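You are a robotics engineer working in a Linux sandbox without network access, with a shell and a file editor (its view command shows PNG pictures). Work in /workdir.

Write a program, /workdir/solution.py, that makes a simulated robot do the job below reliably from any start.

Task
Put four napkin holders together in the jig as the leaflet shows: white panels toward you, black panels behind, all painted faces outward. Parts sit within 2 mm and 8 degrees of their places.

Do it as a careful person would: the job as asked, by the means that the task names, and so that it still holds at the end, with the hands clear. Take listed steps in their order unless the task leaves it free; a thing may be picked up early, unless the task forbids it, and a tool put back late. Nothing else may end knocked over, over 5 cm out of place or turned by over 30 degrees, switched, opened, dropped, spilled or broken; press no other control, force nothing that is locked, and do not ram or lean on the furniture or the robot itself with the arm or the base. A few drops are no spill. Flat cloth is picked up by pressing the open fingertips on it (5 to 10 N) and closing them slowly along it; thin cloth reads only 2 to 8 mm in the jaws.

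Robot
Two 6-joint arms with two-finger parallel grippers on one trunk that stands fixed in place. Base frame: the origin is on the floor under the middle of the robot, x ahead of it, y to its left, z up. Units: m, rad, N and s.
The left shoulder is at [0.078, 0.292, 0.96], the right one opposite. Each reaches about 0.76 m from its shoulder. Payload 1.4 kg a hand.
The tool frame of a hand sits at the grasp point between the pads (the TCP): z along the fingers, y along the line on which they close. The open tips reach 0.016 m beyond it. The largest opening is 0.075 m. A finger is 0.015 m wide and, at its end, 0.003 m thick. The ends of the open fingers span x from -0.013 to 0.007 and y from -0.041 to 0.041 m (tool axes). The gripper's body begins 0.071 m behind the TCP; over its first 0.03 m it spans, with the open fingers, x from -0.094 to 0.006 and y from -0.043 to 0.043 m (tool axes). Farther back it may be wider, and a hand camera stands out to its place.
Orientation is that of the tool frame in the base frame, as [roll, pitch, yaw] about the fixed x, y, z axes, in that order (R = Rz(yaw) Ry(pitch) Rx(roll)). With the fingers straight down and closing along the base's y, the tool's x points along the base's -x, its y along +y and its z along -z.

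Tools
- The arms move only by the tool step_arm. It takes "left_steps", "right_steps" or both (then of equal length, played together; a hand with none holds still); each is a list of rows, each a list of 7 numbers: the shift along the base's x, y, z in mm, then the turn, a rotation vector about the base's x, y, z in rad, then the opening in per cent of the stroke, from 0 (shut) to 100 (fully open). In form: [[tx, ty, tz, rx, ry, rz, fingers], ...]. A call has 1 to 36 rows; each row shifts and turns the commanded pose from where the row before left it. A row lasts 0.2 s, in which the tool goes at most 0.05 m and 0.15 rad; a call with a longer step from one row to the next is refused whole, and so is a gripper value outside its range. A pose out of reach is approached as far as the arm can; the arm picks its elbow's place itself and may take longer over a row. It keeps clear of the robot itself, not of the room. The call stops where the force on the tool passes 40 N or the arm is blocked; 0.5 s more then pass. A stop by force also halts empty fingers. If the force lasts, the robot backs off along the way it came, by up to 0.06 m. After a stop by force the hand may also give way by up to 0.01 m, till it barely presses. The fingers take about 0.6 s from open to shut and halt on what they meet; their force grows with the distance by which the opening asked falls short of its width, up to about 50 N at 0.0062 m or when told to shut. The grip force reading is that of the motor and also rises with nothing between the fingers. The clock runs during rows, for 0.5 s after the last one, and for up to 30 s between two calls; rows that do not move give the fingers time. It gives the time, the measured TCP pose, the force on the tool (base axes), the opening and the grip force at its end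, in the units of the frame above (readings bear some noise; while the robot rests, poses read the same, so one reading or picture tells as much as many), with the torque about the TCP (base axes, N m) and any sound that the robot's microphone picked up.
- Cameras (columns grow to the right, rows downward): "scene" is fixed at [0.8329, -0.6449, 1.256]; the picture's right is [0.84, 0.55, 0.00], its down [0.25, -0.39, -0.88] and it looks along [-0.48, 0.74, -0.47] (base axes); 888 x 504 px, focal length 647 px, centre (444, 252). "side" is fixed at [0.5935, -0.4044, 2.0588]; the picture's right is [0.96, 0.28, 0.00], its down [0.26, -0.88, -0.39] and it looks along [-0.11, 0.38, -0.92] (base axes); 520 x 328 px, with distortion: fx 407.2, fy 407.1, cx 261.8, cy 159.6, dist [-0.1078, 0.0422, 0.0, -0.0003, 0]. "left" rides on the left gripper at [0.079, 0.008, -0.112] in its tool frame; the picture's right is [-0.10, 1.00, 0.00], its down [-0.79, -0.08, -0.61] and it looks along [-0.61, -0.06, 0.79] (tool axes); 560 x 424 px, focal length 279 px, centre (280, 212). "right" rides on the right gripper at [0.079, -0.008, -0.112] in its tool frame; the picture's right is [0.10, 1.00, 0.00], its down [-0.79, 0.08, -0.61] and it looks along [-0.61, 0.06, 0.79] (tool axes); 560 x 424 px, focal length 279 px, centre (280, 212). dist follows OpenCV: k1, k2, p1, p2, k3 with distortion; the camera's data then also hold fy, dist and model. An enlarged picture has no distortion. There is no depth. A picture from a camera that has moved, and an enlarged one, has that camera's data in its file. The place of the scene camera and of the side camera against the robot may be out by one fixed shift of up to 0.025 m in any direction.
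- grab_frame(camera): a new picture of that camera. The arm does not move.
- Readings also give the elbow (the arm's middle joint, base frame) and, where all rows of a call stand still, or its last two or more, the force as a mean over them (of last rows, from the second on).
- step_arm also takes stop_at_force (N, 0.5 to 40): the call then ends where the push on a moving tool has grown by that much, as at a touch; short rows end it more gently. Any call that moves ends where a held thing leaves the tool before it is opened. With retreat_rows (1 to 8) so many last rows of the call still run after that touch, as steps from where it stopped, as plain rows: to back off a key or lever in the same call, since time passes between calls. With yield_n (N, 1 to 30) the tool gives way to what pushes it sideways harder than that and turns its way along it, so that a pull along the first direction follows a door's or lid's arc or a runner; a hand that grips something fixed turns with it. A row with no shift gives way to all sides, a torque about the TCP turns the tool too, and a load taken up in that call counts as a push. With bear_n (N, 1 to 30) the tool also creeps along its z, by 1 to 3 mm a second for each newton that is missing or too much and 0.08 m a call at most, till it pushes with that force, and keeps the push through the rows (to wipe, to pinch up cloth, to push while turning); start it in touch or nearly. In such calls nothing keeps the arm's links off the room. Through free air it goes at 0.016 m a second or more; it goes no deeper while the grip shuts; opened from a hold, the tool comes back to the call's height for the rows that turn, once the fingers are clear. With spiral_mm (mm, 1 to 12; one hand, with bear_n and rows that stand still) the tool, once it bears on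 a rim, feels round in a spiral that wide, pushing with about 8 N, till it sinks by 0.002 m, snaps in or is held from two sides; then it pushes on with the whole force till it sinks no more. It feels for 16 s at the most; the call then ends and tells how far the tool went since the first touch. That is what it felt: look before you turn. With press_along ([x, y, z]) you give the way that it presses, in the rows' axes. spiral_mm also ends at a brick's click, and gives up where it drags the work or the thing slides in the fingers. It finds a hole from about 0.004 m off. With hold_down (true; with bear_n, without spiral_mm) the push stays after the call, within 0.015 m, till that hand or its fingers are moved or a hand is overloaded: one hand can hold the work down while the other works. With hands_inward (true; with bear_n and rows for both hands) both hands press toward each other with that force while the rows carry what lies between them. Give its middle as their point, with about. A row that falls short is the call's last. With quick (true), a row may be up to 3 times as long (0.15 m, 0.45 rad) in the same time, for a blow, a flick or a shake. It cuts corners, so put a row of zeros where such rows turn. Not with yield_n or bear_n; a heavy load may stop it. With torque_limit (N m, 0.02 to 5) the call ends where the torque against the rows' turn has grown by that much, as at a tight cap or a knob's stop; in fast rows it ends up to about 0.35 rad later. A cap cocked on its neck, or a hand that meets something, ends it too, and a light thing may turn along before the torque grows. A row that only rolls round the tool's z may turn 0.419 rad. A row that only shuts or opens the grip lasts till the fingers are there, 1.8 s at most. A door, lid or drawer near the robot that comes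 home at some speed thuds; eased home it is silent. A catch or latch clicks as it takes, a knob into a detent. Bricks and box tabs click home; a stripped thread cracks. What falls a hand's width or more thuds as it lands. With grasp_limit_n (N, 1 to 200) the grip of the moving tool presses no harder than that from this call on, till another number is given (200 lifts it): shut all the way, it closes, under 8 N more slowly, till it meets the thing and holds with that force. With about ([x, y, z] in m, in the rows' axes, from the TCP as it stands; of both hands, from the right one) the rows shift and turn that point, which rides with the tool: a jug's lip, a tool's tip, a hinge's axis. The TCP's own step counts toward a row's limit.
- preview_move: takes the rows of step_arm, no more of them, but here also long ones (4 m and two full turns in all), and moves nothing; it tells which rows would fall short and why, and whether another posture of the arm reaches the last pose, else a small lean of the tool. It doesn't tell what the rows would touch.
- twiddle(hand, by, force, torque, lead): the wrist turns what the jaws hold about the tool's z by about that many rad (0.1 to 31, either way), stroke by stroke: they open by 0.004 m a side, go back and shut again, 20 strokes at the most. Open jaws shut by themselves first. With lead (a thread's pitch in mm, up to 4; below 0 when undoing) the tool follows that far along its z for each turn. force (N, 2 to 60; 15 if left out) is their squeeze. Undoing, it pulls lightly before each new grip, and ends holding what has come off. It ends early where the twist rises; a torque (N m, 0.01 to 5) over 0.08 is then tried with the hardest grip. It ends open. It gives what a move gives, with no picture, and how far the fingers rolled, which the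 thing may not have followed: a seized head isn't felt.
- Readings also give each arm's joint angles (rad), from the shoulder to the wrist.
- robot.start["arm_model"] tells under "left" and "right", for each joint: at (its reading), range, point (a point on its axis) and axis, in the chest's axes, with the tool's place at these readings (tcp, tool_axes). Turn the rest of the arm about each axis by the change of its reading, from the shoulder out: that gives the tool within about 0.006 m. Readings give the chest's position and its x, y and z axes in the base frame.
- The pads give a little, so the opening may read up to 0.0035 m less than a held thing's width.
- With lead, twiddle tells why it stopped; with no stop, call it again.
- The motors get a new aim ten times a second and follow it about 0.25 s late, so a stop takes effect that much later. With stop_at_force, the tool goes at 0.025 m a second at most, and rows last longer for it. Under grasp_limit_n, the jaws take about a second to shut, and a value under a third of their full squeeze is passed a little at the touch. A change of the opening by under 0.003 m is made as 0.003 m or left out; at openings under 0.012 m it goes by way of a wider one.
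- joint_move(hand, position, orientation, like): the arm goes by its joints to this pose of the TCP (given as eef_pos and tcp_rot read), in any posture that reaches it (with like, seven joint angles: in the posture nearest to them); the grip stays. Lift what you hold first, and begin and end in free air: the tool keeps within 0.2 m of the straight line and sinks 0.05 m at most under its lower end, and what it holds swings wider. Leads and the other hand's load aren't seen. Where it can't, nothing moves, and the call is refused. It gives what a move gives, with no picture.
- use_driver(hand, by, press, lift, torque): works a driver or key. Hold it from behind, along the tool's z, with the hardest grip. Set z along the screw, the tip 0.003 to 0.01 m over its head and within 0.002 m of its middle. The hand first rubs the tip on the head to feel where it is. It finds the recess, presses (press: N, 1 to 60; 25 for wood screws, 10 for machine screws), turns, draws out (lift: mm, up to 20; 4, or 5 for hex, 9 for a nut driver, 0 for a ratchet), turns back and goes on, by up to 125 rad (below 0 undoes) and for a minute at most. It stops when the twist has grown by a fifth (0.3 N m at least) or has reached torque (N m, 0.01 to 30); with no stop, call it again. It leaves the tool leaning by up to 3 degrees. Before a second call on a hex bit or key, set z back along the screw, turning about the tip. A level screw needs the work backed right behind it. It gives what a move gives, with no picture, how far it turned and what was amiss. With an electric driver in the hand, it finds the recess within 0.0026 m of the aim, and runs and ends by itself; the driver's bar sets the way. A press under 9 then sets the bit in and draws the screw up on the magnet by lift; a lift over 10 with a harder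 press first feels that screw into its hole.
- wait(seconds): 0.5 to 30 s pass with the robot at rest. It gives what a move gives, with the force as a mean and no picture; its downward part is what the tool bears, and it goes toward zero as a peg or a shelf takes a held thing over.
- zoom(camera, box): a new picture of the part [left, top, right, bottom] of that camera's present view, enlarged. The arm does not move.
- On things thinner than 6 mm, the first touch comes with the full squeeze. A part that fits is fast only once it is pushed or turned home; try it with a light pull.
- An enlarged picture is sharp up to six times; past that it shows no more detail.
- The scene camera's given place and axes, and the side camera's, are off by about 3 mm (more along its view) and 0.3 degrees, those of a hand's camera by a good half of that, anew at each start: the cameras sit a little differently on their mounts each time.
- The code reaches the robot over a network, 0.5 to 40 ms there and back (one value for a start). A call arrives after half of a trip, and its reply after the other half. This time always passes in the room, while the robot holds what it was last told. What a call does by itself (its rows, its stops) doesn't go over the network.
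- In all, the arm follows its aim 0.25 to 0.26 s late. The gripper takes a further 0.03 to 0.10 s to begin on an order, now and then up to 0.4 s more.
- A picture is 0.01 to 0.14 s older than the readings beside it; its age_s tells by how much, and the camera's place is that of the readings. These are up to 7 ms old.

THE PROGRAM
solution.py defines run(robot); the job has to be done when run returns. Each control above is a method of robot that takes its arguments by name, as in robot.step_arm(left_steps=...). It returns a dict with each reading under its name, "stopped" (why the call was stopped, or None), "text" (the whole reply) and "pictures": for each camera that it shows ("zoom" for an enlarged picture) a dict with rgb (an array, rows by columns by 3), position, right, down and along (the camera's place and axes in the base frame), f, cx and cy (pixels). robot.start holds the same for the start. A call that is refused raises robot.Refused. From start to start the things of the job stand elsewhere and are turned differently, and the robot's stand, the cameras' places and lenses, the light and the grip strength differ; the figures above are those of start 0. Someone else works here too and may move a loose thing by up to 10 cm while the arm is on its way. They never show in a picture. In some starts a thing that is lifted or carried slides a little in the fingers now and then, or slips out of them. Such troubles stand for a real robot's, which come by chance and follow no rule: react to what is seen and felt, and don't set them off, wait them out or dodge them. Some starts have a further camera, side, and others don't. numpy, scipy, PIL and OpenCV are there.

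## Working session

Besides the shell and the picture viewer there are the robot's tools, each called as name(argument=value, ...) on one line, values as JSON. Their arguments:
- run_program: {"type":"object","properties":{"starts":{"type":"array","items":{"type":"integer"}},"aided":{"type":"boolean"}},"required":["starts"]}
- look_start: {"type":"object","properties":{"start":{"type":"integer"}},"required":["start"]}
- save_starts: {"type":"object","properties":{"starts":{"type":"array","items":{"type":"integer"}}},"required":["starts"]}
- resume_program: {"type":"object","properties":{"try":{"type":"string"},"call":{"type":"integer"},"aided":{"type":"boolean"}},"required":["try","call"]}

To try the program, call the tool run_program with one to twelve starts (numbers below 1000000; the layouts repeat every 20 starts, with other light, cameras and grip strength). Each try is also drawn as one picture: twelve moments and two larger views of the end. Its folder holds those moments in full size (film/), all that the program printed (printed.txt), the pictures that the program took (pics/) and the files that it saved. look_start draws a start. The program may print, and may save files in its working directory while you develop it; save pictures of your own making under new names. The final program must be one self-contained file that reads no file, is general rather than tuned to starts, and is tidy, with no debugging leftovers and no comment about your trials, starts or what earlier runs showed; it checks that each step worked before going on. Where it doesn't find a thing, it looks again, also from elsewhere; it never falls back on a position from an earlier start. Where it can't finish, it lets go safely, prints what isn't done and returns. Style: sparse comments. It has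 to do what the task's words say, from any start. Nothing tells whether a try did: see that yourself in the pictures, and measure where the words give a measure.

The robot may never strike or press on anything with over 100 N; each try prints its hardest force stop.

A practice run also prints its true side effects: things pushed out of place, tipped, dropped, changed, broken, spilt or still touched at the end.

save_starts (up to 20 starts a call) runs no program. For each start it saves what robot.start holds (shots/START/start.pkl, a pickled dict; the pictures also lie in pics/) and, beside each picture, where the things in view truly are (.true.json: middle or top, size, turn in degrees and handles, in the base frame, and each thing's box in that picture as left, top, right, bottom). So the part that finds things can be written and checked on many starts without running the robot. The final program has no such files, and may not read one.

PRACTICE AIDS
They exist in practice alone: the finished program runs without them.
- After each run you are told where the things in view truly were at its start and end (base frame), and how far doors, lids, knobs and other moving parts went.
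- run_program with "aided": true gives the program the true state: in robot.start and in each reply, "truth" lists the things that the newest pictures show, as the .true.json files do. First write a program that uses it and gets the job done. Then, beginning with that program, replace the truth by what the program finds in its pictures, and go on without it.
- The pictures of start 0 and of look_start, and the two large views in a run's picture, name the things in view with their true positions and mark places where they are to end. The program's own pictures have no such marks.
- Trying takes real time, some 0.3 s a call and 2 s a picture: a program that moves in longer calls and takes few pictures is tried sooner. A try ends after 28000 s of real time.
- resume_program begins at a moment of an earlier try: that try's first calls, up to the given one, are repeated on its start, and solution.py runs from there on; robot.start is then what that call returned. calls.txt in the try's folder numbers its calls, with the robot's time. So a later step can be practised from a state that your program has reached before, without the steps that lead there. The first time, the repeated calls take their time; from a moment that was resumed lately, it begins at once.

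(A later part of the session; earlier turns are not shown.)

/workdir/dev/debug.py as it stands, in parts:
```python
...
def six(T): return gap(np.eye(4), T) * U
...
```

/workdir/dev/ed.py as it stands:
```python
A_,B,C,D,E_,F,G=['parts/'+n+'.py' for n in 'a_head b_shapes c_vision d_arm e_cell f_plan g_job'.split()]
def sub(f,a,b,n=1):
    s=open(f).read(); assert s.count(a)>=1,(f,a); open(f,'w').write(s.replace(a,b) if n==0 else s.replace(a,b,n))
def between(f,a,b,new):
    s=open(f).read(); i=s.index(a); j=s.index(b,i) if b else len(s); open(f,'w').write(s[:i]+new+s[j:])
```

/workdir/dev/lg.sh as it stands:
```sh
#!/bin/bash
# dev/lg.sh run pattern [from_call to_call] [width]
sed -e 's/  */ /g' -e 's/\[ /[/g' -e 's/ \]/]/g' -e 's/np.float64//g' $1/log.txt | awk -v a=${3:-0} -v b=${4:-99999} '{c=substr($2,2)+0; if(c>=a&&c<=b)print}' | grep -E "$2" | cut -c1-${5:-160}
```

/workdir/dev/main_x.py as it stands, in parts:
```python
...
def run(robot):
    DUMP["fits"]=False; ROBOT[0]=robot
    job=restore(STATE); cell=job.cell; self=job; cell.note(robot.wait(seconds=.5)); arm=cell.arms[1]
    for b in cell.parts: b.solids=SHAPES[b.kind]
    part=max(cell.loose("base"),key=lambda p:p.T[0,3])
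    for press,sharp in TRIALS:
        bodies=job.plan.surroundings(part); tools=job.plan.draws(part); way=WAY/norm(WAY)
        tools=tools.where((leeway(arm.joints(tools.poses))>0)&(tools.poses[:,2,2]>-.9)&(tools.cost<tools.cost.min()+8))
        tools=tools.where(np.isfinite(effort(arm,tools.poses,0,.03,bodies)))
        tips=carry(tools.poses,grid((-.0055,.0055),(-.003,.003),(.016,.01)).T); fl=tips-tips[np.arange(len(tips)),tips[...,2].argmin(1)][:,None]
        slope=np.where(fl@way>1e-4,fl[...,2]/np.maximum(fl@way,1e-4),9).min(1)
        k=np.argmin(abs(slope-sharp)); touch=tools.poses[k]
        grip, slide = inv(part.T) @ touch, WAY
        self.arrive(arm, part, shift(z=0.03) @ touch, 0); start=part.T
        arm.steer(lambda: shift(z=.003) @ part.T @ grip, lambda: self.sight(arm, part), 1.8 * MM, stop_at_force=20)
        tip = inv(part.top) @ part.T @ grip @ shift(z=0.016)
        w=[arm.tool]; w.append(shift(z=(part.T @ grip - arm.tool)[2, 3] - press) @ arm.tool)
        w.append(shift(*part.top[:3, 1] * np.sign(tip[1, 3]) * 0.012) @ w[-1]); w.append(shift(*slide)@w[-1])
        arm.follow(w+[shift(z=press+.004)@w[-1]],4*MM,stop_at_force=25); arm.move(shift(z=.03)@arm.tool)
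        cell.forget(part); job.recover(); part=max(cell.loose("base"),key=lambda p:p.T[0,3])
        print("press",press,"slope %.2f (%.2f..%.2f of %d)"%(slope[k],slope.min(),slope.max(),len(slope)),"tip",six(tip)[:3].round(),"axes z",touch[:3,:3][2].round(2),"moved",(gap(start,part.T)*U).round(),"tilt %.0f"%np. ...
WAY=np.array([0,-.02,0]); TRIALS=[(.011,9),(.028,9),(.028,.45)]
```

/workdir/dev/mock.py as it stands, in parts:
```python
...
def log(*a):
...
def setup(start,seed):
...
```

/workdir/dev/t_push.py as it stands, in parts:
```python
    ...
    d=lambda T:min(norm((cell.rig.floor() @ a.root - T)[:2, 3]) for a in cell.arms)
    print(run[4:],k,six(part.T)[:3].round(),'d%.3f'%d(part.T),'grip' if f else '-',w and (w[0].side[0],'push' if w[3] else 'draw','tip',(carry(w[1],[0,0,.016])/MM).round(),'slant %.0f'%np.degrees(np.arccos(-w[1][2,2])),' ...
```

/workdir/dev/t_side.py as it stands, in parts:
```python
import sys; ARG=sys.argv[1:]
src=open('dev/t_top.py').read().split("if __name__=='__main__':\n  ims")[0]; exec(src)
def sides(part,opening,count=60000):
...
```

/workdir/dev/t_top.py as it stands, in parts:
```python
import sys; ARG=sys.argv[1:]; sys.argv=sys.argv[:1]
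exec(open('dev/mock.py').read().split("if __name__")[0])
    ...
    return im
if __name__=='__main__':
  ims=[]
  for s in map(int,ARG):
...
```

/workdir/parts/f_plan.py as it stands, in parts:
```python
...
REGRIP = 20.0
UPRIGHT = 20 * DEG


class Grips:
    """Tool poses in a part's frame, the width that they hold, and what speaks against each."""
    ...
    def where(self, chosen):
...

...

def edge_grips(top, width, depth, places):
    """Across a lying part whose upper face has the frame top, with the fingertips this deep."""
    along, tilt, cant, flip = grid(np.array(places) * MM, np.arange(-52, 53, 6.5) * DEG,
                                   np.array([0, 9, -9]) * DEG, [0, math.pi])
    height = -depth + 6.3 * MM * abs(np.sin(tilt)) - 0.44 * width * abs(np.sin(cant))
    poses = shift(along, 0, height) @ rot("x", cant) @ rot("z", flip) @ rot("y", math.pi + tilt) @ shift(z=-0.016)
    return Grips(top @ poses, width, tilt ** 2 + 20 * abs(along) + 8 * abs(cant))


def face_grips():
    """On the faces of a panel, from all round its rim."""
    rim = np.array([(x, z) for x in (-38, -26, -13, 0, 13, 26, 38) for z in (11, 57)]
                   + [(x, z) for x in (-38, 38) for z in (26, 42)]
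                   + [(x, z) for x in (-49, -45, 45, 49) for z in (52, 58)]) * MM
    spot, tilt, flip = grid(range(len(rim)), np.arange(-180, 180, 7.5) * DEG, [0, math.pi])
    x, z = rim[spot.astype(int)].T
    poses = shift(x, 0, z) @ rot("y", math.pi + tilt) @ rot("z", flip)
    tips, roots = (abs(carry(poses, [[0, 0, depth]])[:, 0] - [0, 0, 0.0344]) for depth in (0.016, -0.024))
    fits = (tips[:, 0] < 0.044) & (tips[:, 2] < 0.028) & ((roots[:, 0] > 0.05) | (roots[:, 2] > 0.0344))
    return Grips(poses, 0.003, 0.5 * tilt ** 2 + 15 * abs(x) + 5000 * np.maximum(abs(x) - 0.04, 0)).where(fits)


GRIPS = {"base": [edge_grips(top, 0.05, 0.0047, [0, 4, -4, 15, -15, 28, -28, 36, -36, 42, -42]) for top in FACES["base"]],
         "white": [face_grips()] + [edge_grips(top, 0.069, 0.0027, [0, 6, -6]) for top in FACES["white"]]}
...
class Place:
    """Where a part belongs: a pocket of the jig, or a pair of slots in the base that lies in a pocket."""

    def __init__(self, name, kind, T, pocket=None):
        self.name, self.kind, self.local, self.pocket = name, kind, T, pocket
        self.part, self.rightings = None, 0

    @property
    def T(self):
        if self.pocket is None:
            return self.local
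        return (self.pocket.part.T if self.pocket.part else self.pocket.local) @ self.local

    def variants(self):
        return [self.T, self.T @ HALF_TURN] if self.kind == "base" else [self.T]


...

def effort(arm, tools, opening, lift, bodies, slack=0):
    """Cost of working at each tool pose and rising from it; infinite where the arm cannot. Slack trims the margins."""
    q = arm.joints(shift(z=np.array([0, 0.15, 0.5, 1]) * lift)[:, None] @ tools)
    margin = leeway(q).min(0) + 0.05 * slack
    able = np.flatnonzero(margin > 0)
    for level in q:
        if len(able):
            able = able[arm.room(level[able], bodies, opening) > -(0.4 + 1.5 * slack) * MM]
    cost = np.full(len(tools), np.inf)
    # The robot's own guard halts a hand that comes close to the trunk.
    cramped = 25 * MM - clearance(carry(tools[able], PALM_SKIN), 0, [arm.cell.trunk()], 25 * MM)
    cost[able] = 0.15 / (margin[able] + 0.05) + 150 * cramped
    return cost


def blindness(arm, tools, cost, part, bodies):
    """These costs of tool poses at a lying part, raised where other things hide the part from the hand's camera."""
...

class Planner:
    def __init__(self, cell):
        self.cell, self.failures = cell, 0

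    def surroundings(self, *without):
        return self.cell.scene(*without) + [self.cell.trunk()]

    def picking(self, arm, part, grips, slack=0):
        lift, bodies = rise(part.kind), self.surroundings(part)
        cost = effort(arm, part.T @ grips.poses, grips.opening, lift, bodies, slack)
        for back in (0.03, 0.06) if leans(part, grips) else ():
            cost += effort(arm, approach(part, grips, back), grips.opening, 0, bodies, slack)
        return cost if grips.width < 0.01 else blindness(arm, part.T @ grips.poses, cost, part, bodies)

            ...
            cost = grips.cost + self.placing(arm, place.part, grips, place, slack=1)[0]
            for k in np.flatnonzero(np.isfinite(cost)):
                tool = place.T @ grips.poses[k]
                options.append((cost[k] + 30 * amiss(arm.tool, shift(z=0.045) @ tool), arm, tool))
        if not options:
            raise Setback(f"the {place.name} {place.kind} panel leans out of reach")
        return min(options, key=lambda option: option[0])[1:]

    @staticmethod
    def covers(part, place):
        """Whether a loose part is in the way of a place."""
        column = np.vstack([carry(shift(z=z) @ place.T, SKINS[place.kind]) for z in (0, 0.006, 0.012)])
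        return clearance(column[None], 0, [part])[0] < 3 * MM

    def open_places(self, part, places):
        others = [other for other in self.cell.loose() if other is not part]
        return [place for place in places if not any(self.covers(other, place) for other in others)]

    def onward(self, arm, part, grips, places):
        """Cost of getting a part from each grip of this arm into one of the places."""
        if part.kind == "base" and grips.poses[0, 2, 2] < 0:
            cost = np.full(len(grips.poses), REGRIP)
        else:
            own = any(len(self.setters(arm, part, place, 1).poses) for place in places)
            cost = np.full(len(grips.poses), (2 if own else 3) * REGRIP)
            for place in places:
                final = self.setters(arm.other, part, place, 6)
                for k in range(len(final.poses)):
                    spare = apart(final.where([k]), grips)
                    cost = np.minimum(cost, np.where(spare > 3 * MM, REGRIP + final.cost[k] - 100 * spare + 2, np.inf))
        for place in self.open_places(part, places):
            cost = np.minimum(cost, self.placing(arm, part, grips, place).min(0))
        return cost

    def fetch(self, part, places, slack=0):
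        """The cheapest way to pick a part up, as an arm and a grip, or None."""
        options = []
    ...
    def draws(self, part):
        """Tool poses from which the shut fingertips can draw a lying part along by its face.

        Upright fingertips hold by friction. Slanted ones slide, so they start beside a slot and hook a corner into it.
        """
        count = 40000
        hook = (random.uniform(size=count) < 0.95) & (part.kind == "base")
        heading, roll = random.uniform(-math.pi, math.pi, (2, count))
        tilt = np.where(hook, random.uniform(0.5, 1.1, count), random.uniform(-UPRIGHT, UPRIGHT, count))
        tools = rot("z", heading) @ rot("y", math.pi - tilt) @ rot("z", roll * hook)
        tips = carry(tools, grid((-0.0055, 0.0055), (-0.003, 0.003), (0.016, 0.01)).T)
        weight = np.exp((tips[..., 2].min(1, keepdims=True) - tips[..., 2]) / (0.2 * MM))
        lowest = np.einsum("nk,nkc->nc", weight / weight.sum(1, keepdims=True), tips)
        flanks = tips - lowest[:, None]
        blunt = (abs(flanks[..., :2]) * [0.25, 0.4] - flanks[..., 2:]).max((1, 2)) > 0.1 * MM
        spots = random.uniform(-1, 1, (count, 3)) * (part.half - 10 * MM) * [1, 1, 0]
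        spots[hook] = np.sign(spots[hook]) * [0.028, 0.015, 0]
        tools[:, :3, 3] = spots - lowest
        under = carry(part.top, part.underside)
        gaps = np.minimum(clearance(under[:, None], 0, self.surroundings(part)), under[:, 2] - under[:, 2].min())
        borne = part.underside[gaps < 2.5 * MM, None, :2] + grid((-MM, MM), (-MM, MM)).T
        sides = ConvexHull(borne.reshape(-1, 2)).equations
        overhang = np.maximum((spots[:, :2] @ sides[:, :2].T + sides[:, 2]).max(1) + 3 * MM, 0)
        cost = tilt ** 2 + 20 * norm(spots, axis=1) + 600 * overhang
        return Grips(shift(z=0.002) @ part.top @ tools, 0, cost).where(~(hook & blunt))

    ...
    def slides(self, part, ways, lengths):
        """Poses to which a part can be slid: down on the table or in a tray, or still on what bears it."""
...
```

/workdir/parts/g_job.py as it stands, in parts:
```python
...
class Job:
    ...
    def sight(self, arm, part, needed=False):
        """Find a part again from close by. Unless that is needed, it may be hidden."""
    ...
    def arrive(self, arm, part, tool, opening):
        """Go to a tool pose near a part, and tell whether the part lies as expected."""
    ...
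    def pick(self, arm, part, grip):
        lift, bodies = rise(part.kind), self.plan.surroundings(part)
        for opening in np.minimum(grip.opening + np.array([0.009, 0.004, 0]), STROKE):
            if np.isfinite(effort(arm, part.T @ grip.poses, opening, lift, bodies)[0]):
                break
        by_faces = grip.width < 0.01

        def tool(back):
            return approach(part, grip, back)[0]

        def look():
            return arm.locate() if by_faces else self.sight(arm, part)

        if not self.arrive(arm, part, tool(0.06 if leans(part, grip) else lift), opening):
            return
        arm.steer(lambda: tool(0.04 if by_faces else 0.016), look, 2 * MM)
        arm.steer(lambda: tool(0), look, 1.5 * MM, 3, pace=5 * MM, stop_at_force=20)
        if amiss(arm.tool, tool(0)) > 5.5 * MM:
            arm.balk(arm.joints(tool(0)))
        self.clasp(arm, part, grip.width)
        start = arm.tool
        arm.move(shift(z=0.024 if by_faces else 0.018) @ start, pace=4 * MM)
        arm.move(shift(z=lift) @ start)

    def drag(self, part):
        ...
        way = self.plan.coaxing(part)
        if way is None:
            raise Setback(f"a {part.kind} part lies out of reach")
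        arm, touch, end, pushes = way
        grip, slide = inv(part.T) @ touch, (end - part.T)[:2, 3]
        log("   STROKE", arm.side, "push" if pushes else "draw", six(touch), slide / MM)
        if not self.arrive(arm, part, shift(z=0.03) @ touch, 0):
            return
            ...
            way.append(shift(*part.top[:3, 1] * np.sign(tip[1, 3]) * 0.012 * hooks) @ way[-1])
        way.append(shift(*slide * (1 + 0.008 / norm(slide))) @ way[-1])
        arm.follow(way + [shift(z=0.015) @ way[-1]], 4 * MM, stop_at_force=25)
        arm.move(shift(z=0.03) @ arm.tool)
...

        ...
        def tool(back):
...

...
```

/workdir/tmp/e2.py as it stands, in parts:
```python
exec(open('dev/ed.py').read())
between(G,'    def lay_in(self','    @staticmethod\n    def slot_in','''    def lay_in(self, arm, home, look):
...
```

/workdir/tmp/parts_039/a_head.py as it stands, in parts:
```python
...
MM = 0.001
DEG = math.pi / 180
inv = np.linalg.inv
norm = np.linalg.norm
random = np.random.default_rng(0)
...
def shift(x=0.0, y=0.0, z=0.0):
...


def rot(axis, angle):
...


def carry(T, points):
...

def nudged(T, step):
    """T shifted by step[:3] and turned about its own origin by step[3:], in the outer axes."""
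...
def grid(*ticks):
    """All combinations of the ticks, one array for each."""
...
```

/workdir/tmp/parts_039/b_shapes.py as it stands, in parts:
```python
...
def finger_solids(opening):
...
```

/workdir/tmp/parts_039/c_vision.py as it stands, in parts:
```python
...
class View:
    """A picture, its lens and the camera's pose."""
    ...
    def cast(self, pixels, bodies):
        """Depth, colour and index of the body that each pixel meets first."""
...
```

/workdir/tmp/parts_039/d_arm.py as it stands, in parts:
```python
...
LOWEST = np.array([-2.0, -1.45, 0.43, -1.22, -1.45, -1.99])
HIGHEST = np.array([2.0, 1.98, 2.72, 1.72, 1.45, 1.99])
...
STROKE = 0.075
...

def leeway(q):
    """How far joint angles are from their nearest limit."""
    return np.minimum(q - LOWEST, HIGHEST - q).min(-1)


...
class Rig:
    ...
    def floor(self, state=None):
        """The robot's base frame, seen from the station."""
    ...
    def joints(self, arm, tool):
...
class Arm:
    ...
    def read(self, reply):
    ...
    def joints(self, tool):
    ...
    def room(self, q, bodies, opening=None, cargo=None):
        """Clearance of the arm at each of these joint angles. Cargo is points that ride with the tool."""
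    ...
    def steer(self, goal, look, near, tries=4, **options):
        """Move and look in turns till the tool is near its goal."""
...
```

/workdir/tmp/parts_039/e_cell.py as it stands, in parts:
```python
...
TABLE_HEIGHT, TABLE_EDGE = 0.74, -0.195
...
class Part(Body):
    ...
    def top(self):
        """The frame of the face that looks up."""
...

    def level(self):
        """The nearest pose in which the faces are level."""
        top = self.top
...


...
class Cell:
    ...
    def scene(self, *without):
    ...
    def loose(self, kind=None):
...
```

resume_program(try="039_start132", call=143)

```text
start 132: the program ran to its end; ended at 330 s after 51 calls; force stops 0; side effects: none; picture: runs/041_start132/film.png
truly, at the start (base frame, m): white panel middle [0.257, 0.158, 0.783], turned -45.0 degrees; white panel middle [0.291, 0.192, 0.783], turned -45.0 degrees; white panel middle [0.325, 0.226, 0.783], turned -45.0 degrees; white panel middle [0.358, 0.26, 0.783], turned -45.0 degrees; white base middle [0.281, 0.016, 0.743], turned -67.0 degrees; white base middle [0.238, 0.344, 0.758], turned -47.0 degrees; black panel middle [0.582, -0.168, 0.783], turned -45.0 degrees; black panel middle [0.616, -0.134, 0.783], turned -45.0 degrees; black panel middle [0.649, -0.1, 0.783], turned -45.0 degrees; black panel middle [0.683, -0.066, 0.783], turned -45.0 degrees; white base middle [0.756, -0.299, 0.752], turned -47.0 degrees; white base middle [0.455, -0.18, 0.743], turned 121.0 degrees; leaflet middle [0.703, 0.261, 0.873], turned -57.0 degrees
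truly, at the end (base frame, m): white panel middle [0.257, 0.158, 0.783], turned -45.0 degrees; white panel middle [0.291, 0.192, 0.783], turned -45.0 degrees; white panel middle [0.325, 0.226, 0.783], turned -45.0 degrees; white panel middle [0.358, 0.26, 0.783], turned -45.0 degrees; white base middle [0.392, 0.058, 0.755], turned -45.0 degrees; white base middle [0.458, 0.123, 0.755], turned -45.0 degrees; black panel middle [0.582, -0.168, 0.783], turned -45.0 degrees; black panel middle [0.616, -0.134, 0.783], turned -45.0 degrees; black panel middle [0.649, -0.1, 0.783], turned -45.0 degrees; black panel middle [0.683, -0.066, 0.783], turned -45.0 degrees; white base middle [0.74, -0.319, 0.752], turned -55.0 degrees; white base middle [0.483, -0.033, 0.755], turned -45.0 degrees
press 0.011 slope 1.65 (0.12..1.65 of 202) tip [-31.  14.   8.] axes z [-0.61  0.51 -0.6 ] moved [  1. -14.  -3.  -2.  -1. -12.] tilt 10
press 0.028 slope 1.99 (0.14..1.99 of 331) tip [28. 10.  6.] axes z [-0.36 -0.63 -0.68] moved [ 0. -0.  1.  0. -1.  0.] tilt 9
press 0.028 slope 0.45 (0.15..1.84 of 379) tip [24. 13.  6.] axes z [-0.09  0.83 -0.55] moved [  0. -11.   0.   1.  -1.   3.] tilt 10
```

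```bash
cd /workdir && cp -r parts tmp/parts_push1 && cat > tmp/e1.py <<'E'
exec(open('dev/ed.py').read())
between(F,'def edge_grips(','def face_grips','''def edge_grips(top, width, depth, places):
    """Across a lying part whose upper face has the frame top, with the fingertips this deep."""
    along, tilt, cant, veer, flip = grid(np.array(places) * MM, np.arange(-58.5, 59, 6.5) * DEG,
                                         np.array([0, 9, -9]) * DEG, np.array([0, 8, -8]) * DEG, [0, math.pi])
    height = -depth + 6.3 * MM * abs(np.sin(tilt)) - 0.44 * width * abs(np.sin(cant))
    poses = shift(along, 0, height) @ rot("z", veer) @ rot("x", cant) @ rot("z", flip) @ rot("y", math.pi + tilt)
    grips = Grips(top @ poses @ shift(z=-0.016), width, tilt ** 2 + 20 * abs(along) + 8 * abs(cant) + 10 * abs(veer))
    return grips.where((veer == 0) | (abs(tilt) > 0.7) & (abs(along) > 0.03))


''')
between(F,'    @staticmethod\n    def shoves(',None,'''    @staticmethod
    def shoves(part):
        """For spots on the upright sides of a part: the tool poses from which the shut fingertips push there,
        the way that they go, and the track that the part takes."""
        count, middle = 8000, part.top @ shift(z=-part.half[2])
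        heading, tilt, roll, depth = random.uniform((-math.pi, 0, -math.pi, 0), (math.pi, 1.1, math.pi, 7 * MM), (count, 4)).T
        tools = rot("z", heading) @ rot("y", math.pi - tilt) @ rot("z", roll)
        ends = carry(tools, np.vstack([solid.corners for solid in finger_solids(0)[::3]]))
        for side in np.vstack([np.eye(3), -np.eye(3)]):
            way = -middle[:3, :3] @ side * [1, 1, 0]
            if norm(way) < 0.7:
                continue
            way /= norm(way)
            front = ends[np.arange(count), (ends @ (way - [0, 0, 1.3])).argmax(1)]
            flanks = ends - front[:, None]
            overhang = np.maximum(flanks @ way / np.maximum(flanks[..., 2], 3 * MM), 0).max(1)
            start = -front - np.outer(5 * MM + overhang * (depth + part.half[2]), way) - np.outer(depth, [0, 0, 1])
            across = np.cross([0, 0, 1], way)
            for aside in np.array([0, 0.35, -0.35, 0.7, -0.7]) * abs(across @ middle[:3, :3]) @ np.diag(part.half)[0] if 0 else ():
                pass
''')
E
echo skip
```

```text
skip
```

```bash
cd /workdir && cat > tmp/e1.py <<'E'
exec(open('dev/ed.py').read())
between(F,'def edge_grips(','def face_grips','''def edge_grips(top, width, depth, places):
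    """Across a lying part whose upper face has the frame top, with the fingertips this deep."""
    along, tilt, cant, veer, flip = grid(np.array(places) * MM, np.arange(-58.5, 59, 6.5) * DEG,
                                         np.array([0, 9, -9]) * DEG, np.array([0, 8, -8]) * DEG, [0, math.pi])
    height = -depth + 6.3 * MM * abs(np.sin(tilt)) - 0.44 * width * abs(np.sin(cant))
    poses = shift(along, 0, height) @ rot("z", veer) @ rot("x", cant) @ rot("z", flip) @ rot("y", math.pi + tilt)
    grips = Grips(top @ poses @ shift(z=-0.016), width, tilt ** 2 + 20 * abs(along) + 8 * abs(cant) + 10 * abs(veer))
    return grips.where((veer == 0) | (abs(tilt) > 0.7) & (abs(along) > 0.03))


''')
sub(F,'UPRIGHT = 20 * DEG\n','UPRIGHT = 20 * DEG\nSTRIDE, GYRATION = 4 * MM, 30 * MM\n')
sub(F,'class Planner:\n','''def relief(points, bodies):
    """How high the bodies stand at these points, as seen from far above."""
    view = View(dict(rgb=np.zeros((1, 1, 3)), f=100, cx=0.5, cy=0.5, position=(0, 0, 100),
                     right=(1, 0, 0), down=(0, -1, 0), along=(0, 0, -1)))
    return 100 - view.cast(points[..., :2] * [1, -1], bodies)[0]


def track(part, spot, way):
    """Level poses of a part's top, stride by stride, as a fingertip goes this way from a spot. Pushed off its middle, it turns."""
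    poses = [part.level() @ inv(part.T) @ part.top]
    inward = way @ poses[0][:3, :3]
    for stride in range(50):
        normal = poses[-1][:3, :3] @ inward
        lever = np.cross(spot + stride * STRIDE * way - poses[-1][:3, 3], normal)[2]
        if abs(lever) > abs(inward[[1, 0, 2]]) @ part.half:
            break
        turn = STRIDE * (normal @ way) / (GYRATION ** 2 + lever ** 2)
        poses.append(nudged(poses[-1], turn * np.r_[GYRATION ** 2 * normal, 0, 0, lever]))
    return np.array(poses)


def shoves(part):
    """Spots on the upright sides of a part, each with the way into it and tool poses from which the shut fingertips push."""
    count, middle = 8000, part.top @ shift(z=-part.half[2])
    heading, tilt, roll, depth = random.uniform((-math.pi, 0, -math.pi, 0), (math.pi, 1.1, math.pi, 7 * MM), (count, 4)).T
    tools = rot("z", heading) @ rot("y", math.pi - tilt) @ rot("z", roll)
    ends = carry(tools, np.vstack([solid.corners for solid in finger_solids(0)[::3]]))
    for side in np.vstack([np.eye(3), -np.eye(3)]):
        way = -middle[:3, :3] @ side * [1, 1, 0]
        if norm(way) < 0.7:
            continue
        way /= norm(way)
        front = ends[np.arange(count), (ends @ (way - [0, 0, 1.4])).argmax(1)]
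        flanks = ends - front[:, None]
        overhang = (flanks @ way / np.maximum(flanks[..., 2], 3 * MM)).max(1)
        starts = -front - np.outer(5 * MM + overhang * (depth + part.half[2]), way) - np.outer(depth, [0, 0, 1])
        along = np.eye(3)[abs(np.cross(way, [0, 0, 1]) @ middle[:3, :3]).argmax()]
        for aside in (0, 0.35, -0.35, 0.7, -0.7):
            spot = carry(middle, (side + aside * along) * part.half)
            cost = tilt ** 2 + 6 * overhang ** 2 + 3 * abs(aside) + 1000 * (7 * MM - depth)
            yield Grips(shift(*(spot + starts).T) @ tools, 0, cost).where(overhang < 1.2), spot, [way]


class Planner:
''')
between(F,'    @staticmethod\n    def shoves(',None,'''    def slides(self, part, spot, way):
        """The poses in which a part comes to rest along its track, up to shortly before anything blocks it."""
        levels, thickness, tops = track(part, spot, way), 2 * part.half[2], []
        grounds = carry(levels, part.underside)
        grounds[..., 2] = relief(grounds, self.cell.scene(part))
        for level, ground in zip(levels, grounds):
            if tops and carry(inv(tops[-1]), ground)[:, 2].max() > 2.4 * MM - thickness or level[1, 3] < TABLE_EDGE + 0.025:
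                break
            planes = ConvexHull(np.vstack([ground, [*level[:2, 3], -1]]) - level[:3, 3]).equations
            planes = planes[planes[:, 2] > 0.1]
            *normal, offset = planes[np.argmax(planes[:, 3] / planes[:, 2])]
            tops.append(nudged(level, np.r_[0, 0, (thickness - offset) / normal[2], np.cross([0, 0, 1], normal)]))
        return [top @ inv(part.top) @ part.T for top in tops[:-2]]

    def prospect(self, part, T):
        """What it would cost to go on with a part that lay at T."""
        start, grips = part.T, GRIPS[part.kind][0]
        part.T = T
        ease = np.sort(np.concatenate([grips.cost + self.picking(arm, part, grips) for arm in self.cell.arms]))
        slots = carry(part.top, grid((-0.028, 0.028), (-0.02, 0.02), 0).T)
        distance = min(norm(slots - (self.cell.rig.floor() @ arm.root)[:3, 3], axis=1).min() for arm in self.cell.arms)
        stranded = 100 * distance + 8000 * max(distance - FAR, 0) + 200 * (not part.on_table)
        part.T = start
        return min(ease[8], stranded)

    def coaxing(self, part):
        """How to slide a part towards where it can be gripped.

        Gives the arm, the tool's first pose, its shift, whether it pushes at a side, and where the part should end.
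        """
        bodies, now, best, most = self.surroundings(part), self.prospect(part, part.T), None, -np.inf
        # The fingertips seldom hold on the face of a part that does not lie flat on the table.
        strokes = [(*stroke, True, 0.7) for stroke in shoves(part)]
        if part.top[2, 2] > 0.8:
            ways = rot("z", np.arange(18) * 20 * DEG)[:, :3, 0]
            strokes.append((self.draws(part), part.top[:3, 3], ways, False, 0.9 if part.on_table else 0.15))
        for (tools, spot, ways, pushes, chance), arm in itertools.product(sorted(strokes, key=lambda s: -s[-1]), self.cell.arms):
            chance *= random.uniform() ** min(self.failures / 8, 1)
            tools = tools.best(np.where((leeway(arm.joints(tools.poses)) > 0) & (chance * now > most), 0, np.inf), 1500)
            cost = effort(arm, tools.poses, 0, 0.03, bodies + [part] * pushes)
            tools = tools.best(blindness(arm, tools.poses, cost, part, bodies), 60)
            for way in ways if len(tools.poses) else ():
                able = tools
                for stride, end in enumerate(self.slides(part, spot, way)):
                    slide = (stride + 2) * STRIDE * way
                    q = arm.joints(shift(*slide) @ able.poses)
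                    able = able.where((leeway(q) > 0) & (arm.room(q, bodies, 0) > -0.4 * MM))
                    gain = chance * now - 0.5 * able.cost.min(initial=np.inf) - 20 * norm(slide)
                    if gain <= most:
                        break
                    if stride in ((4, 7, 10, 14, 19) if pushes else (7, 12, 18, 25, 35, 47)):
                        gain -= chance * self.prospect(part, end)
                        if gain > most:
                            best, most = (arm, able.poses[0], slide, pushes, end), gain
        return best
''')
sub(F,'STRIDE, GYRATION = 4 * MM, 30 * MM\n','STRIDE, GYRATION = 4 * MM, 30 * MM\nFAR = 0.745\n')
sub(E_,'''    def level(self):
''','''    @property
    def on_table(self):
        return self.top[2, 3] < 2 * self.half[2] + 2 * MM

    def level(self):
''')
between(G,'        arm, touch, end, pushes = way','        if not self.arrive(arm, part, shift(z=0.03)','''        arm, touch, slide, pushes, end = way
        grip = inv(part.T) @ touch
        log("   STROKE", arm.side, "push" if pushes else "draw", six(touch), slide / MM, "to", six(end))
''')
sub(G,'way.append(shift(*slide * (1 + 0.008 / norm(slide))) @ way[-1])','way.append(shift(*slide) @ way[-1])')
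E
python3 tmp/e1.py && cat > dev/t_reach.py <<'E'
import sys; sys.argv=sys.argv[:1]
exec(open('dev/mock.py').read().split("if __name__")[0])
for seed in (0,20,40,60):
    job=setup(19,19+seed); cell=job.cell; p=max(cell.loose('base'),key=lambda p:p.T[0,3]); arm=cell.arms[1]; L=p.level(); L[2,3]=.0055; root=(cell.rig.floor()@arm.root)[:3,3]
    out=[]
    for dx in (0,.01,.02,.03,.04,.05):
        p.T=shift(dx+.008,dx)@L; t=job.plan.draws(p); t=t.where(leeway(arm.joints(t.poses))>0); n=np.isfinite(effort(arm,t.poses,0,.03,job.plan.surroundings(p))).sum()
        slots=carry(p.top,grid((-.028,.028),(-.02,.02),0).T); out.append('%.3f/%.3f: %d'%(norm((slots-root)[:,:2],axis=1).min(),norm(slots-root,axis=1).min(),n))
    print(out)
print(len(GRIPS['base'][0].poses))
E
python3 dev/t_reach.py
```

```text
['0.720/0.752: 0', '0.734/0.765: 0', '0.749/0.779: 0', '0.763/0.792: 0', '0.777/0.806: 0', '0.791/0.820: 0']
['0.716/0.748: 0', '0.730/0.761: 0', '0.744/0.775: 0', '0.759/0.788: 0', '0.773/0.802: 0', '0.787/0.816: 0']
['0.728/0.759: 0', '0.742/0.772: 0', '0.756/0.786: 0', '0.770/0.800: 0', '0.784/0.813: 0', '0.798/0.827: 0']
['0.717/0.749: 2', '0.731/0.762: 0', '0.745/0.776: 0', '0.760/0.789: 0', '0.774/0.803: 0', '0.788/0.817: 0']
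1542
```

```bash
cd /workdir && sed -i 's/for dx in (0,.01,.02,.03,.04,.05)/for dx in (-.025,-.02,-.015,-.01,-.005,0)/' dev/t_reach.py && python3 dev/t_reach.py; dev/lg.sh runs/031_start119 " cmd |CHOOSE" 219 285 170 | grep -v " l " | head -60
```

```text
['0.685/0.718: 36', '0.692/0.725: 22', '0.699/0.731: 6', '0.706/0.738: 2', '0.713/0.745: 1', '0.720/0.752: 0']
['0.681/0.714: 57', '0.688/0.721: 42', '0.695/0.727: 14', '0.702/0.734: 5', '0.709/0.741: 3', '0.716/0.748: 0']
['0.692/0.725: 24', '0.699/0.732: 8', '0.707/0.738: 0', '0.714/0.745: 2', '0.721/0.752: 0', '0.728/0.759: 0']
['0.682/0.715: 54', '0.689/0.722: 36', '0.696/0.728: 12', '0.703/0.735: 3', '0.710/0.742: 7', '0.717/0.749: 0']
1542
 345.3 c219 CHOOSE base [451.43 18.02 14.26 10.63 6.76 114.28] [(40.1)] None
 356.8 c223 r 3 cmd [0. 0. 0. 0. 0. 0.] got [0.1 -0.8 0. -0.1 -0.1 0.3] F [0. -0. -0.] open 0.0 
 369.1 c225 r 56 cmd [287.4 416.8 -243.1 3.3 -56.9 79.9] got [279.8 422.9 -244.6 -2.2 -53.2 80.8] F [-3. -5. 2.] open 0.0 
 370.1 c226 r 2 cmd [0.6 0.6 -1.7 -0.1 -0.2 0.2] got [2.3 1.8 -0.9 0. -0.5 0.3] F [-3. -3. 2.] open 0.0 
 371.6 c229 r 2 cmd [-1.4 0.8 -27.4 -0.4 0.7 -0.6] got [-0.9 0.5 -29. -0.4 0.7 -0.4] F [2. 1. -0.] open 0.0 
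 372.5 c231 r 1 cmd [-0.8 0.1 1.9 -0.1 0. -0.2] got [-0.8 -0.7 0.5 -0.5 0.3 -0.3] F [4. 5. -3.] open 0.0 
 373.4 c233 r 1 cmd [-0.2 0.2 2.7 0.2 -0.1 0.1] got [-1.8 -0.1 0.7 0.1 -0.1 0.] F [3. 2. -1.] open 0.0 
 374.3 c235 r 1 cmd [0.6 0.5 1.2 0.1 -0. 0.] got [0.1 0.1 0.5 0. 0. -0.] F [-0. 0. -0.] open 0.0 
 383.1 c238 r 38 cmd [-30. -103.3 5. 0.1 -0.2 -0.] got [-29.2 -102.9 4.5 0.5 0.1 -0.2] F [0. -0. -2.] open 0.0 
 384.1 c239 r 2 cmd [-0.1 -0.1 29.9 0. -0. -0.] got [0.1 0.7 30.1 -0. 0. -0.] F [-0. -0. -1.] open 0.0 
 391.3 c240 r 33 cmd [-44.7 27.8 62.9 -54.2 -12.4 24.8] got [-45.4 27.7 67.1 -53.4 -13.8 26.] F [3. 4. -0.] open 0.0 
 392.3 c241 r 2 cmd [-0.9 1.2 -0.6 -0.5 -0.4 0.1] got [-2.3 0.7 -1.1 -0.6 -0.4 0.4] F [2. 2. 0.] open 0.0 
 392.3 c242 CHOOSE base [454.08 18.24 13.79 10.49 6.86 112.5] [(40.7)] None
 400.1 c243 r 29 cmd [81.6 70.4 -72.5 56.1 22.4 -8.1] got [82.6 73.1 -75.3 55. 25. -9.7] F [5. 5. -1.] open 0.0 
 401.1 c244 r 2 cmd [-0.7 -1.6 -2.2 0.3 0.2 0.1] got [-1.5 -1.8 -4.4 -0. 0.4 0.2] F [6. 5. -1.] open 0.0 
 402.4 c247 r 2 cmd [1.4 -0.4 -21.4 0.1 0.2 -0.2] got [1.7 -1. -20.3 -0.1 0.2 -0.1] F [-6. -4. 2.] open 0.0 
 403.3 c249 r 1 cmd [-0.1 -0.2 -2.9 0.1 0.2 -0.2] got [-1.5 0.9 -3.4 0.6 0.2 -0.4] F [-5. -5. 2.] open 0.0 
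 412.1 c252 r 38 cmd [-30.5 -102.8 4. 0.1 -0.2 -0.] got [-25.7 -105.2 1. -0.2 0.3 -0.1] F [-2. -2. -0.] open 0.0 
 413.1 c253 r 2 cmd [-0.1 -0.1 29.9 0. -0. -0.] got [0.2 0.1 30.2 0.1 -0.2 0.] F [2. 1. -1.] open 0.0 
 420.1 c254 r 32 cmd [-38.3 23.4 69.4 -48.9 -19.3 11.4] got [-40.4 21.5 74.5 -48.3 -21.5 12.7] F [-0. -1. -1.] open 0.0 
 421.0 c255 r 2 cmd [0.3 0.9 -1.2 -0.2 -0. -0.2] got [-0.4 2. 0.7 0.1 -0. 0.1] F [-1. -1. -0.] open 0.0 
 421.0 c256 CHOOSE base [455.79 16.51 13.54 10.04 7.36 110.34] [(40.1)] None
 428.8 c257 r 28 cmd [67.8 80.1 -76.4 49.3 19.6 -20.] got [68.3 81.7 -80.3 48.3 21.2 -22.2] F [3. 4. -2.] open 0.0 
 429.8 c258 r 2 cmd [-0.9 -1.1 0.8 0.5 -0.2 0.1] got [-2.2 -3. -2. 0.3 0. 0.3] F [4. 4. -1.] open 0.0 
 431.2 c261 r 2 cmd [1.3 2.9 -22. 0.3 -0. -0.3] got [2.2 4.5 -17.7 0.3 -0.3 0.1] F [-3. -3. 1.] open 0.0 
 432.1 c263 r 1 cmd [-1.4 -0.7 -5.4 -0. 0.3 -0.1] got [-0.5 -1.4 -6.1 0.2 0.5 -0.4] F [-5. -5. 3.] open 0.0 
 442.9 c266 r 48 cmd [10.7 -142.6 3.9 0.1 -0.3 -0.1] got [12.9 -144.5 -0.5 0.2 0.3 -0.4] F [0. -0. -2.] open 0.0 
 443.8 c267 r 2 cmd [-0.1 -0.1 29.9 0. -0. -0.] got [0.1 -0.9 33.1 0.1 -0.1 -0.1] F [2. 1. -2.] open 0.0 
 451.0 c268 r 33 cmd [-51.5 40.7 57.6 -59.2 -22.8 14.2] got [-53.9 41.1 58.3 -58.3 -25.4 16.1] F [-0. -0. -0.] open 0.0 
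 451.9 c269 r 2 cmd [-0.1 -0.7 3.9 -0.1 -0.3 -0.4] got [0.4 0.2 3.8 -0.2 -0.4 -0.4] F [-0. -0. -0.] open 0.0 
 451.9 c270 CHOOSE base [456.84 11.79 6.43 1.39 2.07 105.41] [(40.4)] None
 459.8 c271 r 30 cmd [39.1 100.2 -71. 62.4 25.1 -23.4] got [38.2 98.7 -71.7 60.6 27.1 -26.9] F [-6. -5. 2.] open 0.0 
 460.7 c272 r 2 cmd [0.8 0.9 -3. 0.3 -0. -0.1] got [2.3 2.5 -1.1 0.2 -0.1 -0.] F [-3. -3. 1.] open 0.0 
 462.1 c275 r 2 cmd [-1.5 -0.5 -27.7 0.6 0.4 -0.2] got [-2.1 -1.4 -29.5 0.7 0.4 -0.4] F [-5. -5. 2.] open 0.0 
 463.0 c277 r 1 cmd [-0. -1. 1.8 -0.1 0. 0.1] got [-0.9 -1.4 -1. -0.1 0.2 -0.1] F [2. 3. -0.] open 0.0 
 463.9 c279 r 1 cmd [0.9 -0.1 4.6 -0. -0.1 0.] got [0.9 -0.5 4.3 0.1 -0.1 -0.] F [0. 1. -1.] open 0.0 
 474.8 c282 r 48 cmd [9.9 -141.5 2.5 0.1 -0.3 -0.1] got [13.6 -142.4 -0.2 0.1 -0. 0.2] F [0. 0. -1.] open 0.0 
 475.7 c283 r 2 cmd [-0.1 -0.1 29.9 0. -0. -0.] got [-0.6 0.3 32.3 0. -0. 0.] F [4. 3. -2.] open 0.0 
 482.7 c284 r 32 cmd [-46.6 34.9 64.3 -57.7 -23.3 22.8] got [-48.9 34.4 66.1 -56.6 -25.1 24.6] F [-1. -1. -1.] open 0.0 
 482.7 c285 CHOOSE base [466.21 -118.43 5.59 -0.01 -0.02 117.26] [(40.8)] None
```

```bash
cd /workdir && cat > tmp/e2.py <<'E'
exec(open('dev/ed.py').read())
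sub(D,'''def leeway(q):
    """How far joint angles are from their nearest limit."""
    return np.minimum(q - LOWEST, HIGHEST - q).min(-1)''','''def leeway(q, stretch=False):
    """How far joint angles are from their nearest limit. For far things the elbow may stretch a little more."""
    return np.minimum(q - LOWEST + [0, 0, 0.14 * stretch, 0, 0, 0], HIGHEST - q).min(-1)''')
sub(F,'def effort(arm, tools, opening, lift, bodies, slack=0):','def effort(arm, tools, opening, lift, bodies, slack=0, stretch=False):')
sub(F,'margin = leeway(q).min(0) + 0.05 * slack','margin = leeway(q, stretch).min(0) + 0.05 * slack')
sub(F,'cost = effort(arm, part.T @ grips.poses, grips.opening, lift, bodies, slack)','cost = effort(arm, part.T @ grips.poses, grips.opening, lift, bodies, slack, stretch=grips.width > 0.01)')
sub(F,'''            tools = tools.best(np.where((leeway(arm.joints(tools.poses)) > 0) & (chance * now > most), 0, np.inf), 1500)
            cost = effort(arm, tools.poses, 0, 0.03, bodies + [part] * pushes)
''','''            if chance * now <= most:
                continue
            tools = tools.best(np.where(leeway(arm.joints(tools.poses), stretch=True) > 0, 0, np.inf), 2000)
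            cost = effort(arm, tools.poses, 0, 0.03, bodies + [part] * pushes, stretch=True)
''')
sub(F,'able = able.where((leeway(q) > 0) &','able = able.where((leeway(q, stretch=True) > 0) &')
sub(F,'        count = 40000\n','        count = 100000\n')
sub(F,'FAR = 0.745','FAR = 0.74')
sub(G,'if np.isfinite(effort(arm, part.T @ grip.poses, opening, lift, bodies)[0]):','if np.isfinite(effort(arm, part.T @ grip.poses, opening, lift, bodies, stretch=True)[0]):')
sub(G,'arm.steer(lambda: tool(0), look, 1.5 * MM, 3, pace=5 * MM, stop_at_force=20)','arm.steer(lambda: tool(0), look, 1.5 * MM, 3, pace=5 * MM, stop_at_force=28)')
sub(G,'lambda: self.sight(arm, part), 1.8 * MM, stop_at_force=20)','lambda: self.sight(arm, part), 1.8 * MM, stop_at_force=28)')
sub(G,'4 * MM, stop_at_force=25)','4 * MM, stop_at_force=28)')
E
python3 tmp/e2.py; cat > dev/t_coax.py <<'E'
import sys; ARG=sys.argv[1:]
exec(open('dev/t_top.py').read().split("if __name__=='__main__':\n  ims")[0].replace('ARG=sys.argv[1:]; ',''))
ims=[]
for s in map(int,ARG):
    job=setup(s%20,s); cell=job.cell
    p=max(cell.loose('base'),key=lambda p:p.T[0,3]) if s%20 not in(1,7,18) else min(cell.loose('base'),key=lambda p:-p.T[1,3]+p.T[0,3]*.2)
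    t=time.time(); f=job.plan.fetch(p,job.steps[0]); t1=time.time()-t
    if f:
        g=f[1].poses[0]; print(s,'grip x%.0f cant %.0f veer %.0f slant %.0f elbow %.2f cost %.1f'%(carry(g,[0,0,.016])[0]/MM,np.degrees(np.arcsin(abs(g[2,1]))),np.degrees(np.arcsin(abs(g[0,1]))),np.degrees(np.arccos(-g[2,2])),f[0].joints(p.T@g)[2],f[1].cost[0]),'%.1fs'%t1)
    t=time.time(); w=job.plan.coaxing(p); t=time.time()-t
    marks=[]
    if w:
        arm,T,slide,pushes,end=w; tip=carry(T,[0,0,.016]); marks=[(tip,tip+slide)]
        print(s,arm.side,'push' if pushes else 'draw','tip',(tip/MM).round(),'slant %.0f'%np.degrees(np.arccos(-T[2,2])),'elbow %.2f'%arm.joints(T)[2],'slide',(slide/MM).round(),'end',six(end)[:3].round(),'tilt %.0f'%np.degrees(np.arccos(end[2,2])),'now %.0f value %.0f'%(job.plan.prospect(p,p.T),job.plan.prospect(p,end)),'%.1fs'%t,flush=True)
        cell.parts.append(Part('base',end))
    else: print(s,'none')
    im=top(cell,p,marks,c=p.T[:2,3]); cv2.putText(im,str(s),(10,30),0,1,(0,0,0),2); ims.append(im)
ims+=[ims[0]*0]*(-len(ims)%3)
cv2.imwrite('v/m.png',np.vstack([np.hstack(ims[k:k+3]) for k in range(0,len(ims),3)]))
E
python3 dev/t_coax.py 2 8 11 12 15 19
```

```text
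2 right push tip [391. -16.  21.] slant 48 elbow 0.60 slide [ 62. -56.  -0.] end [ 455. -128.    6.] tilt 0 now 267 value 65 4.0s
8 grip x42 cant 9 veer 0 slant 53 elbow 0.40 cost 25.0 0.0s
8 right draw tip [357.  46.  19.] slant 45 elbow 0.71 slide [ 28. -23.   0.] end [364.  59.  15.] tilt 12 now 269 value 6 3.6s
11 right draw tip [378.  19.  16.] slant 44 elbow 0.58 slide [ 18. -31.   0.] end [411.  16.  20.] tilt 21 now 272 value 6 3.9s
12 right push tip [415.  -1.  21.] slant 56 elbow 0.30 slide [ -1. -36.  -0.] end [449. -55.  15.] tilt 10 now 269 value 3 2.5s
15 right push tip [ 487. -115.    5.] slant 47 elbow 0.54 slide [-22.   9.   0.] end [412. -85.  19.] tilt 27 now 265 value 1 3.7s
19 right push tip [464. -43.  11.] slant 46 elbow 0.56 slide [-15.  33.   0.] end [447.  41.   7.] tilt 4 now 305 value 189 0.7s
```

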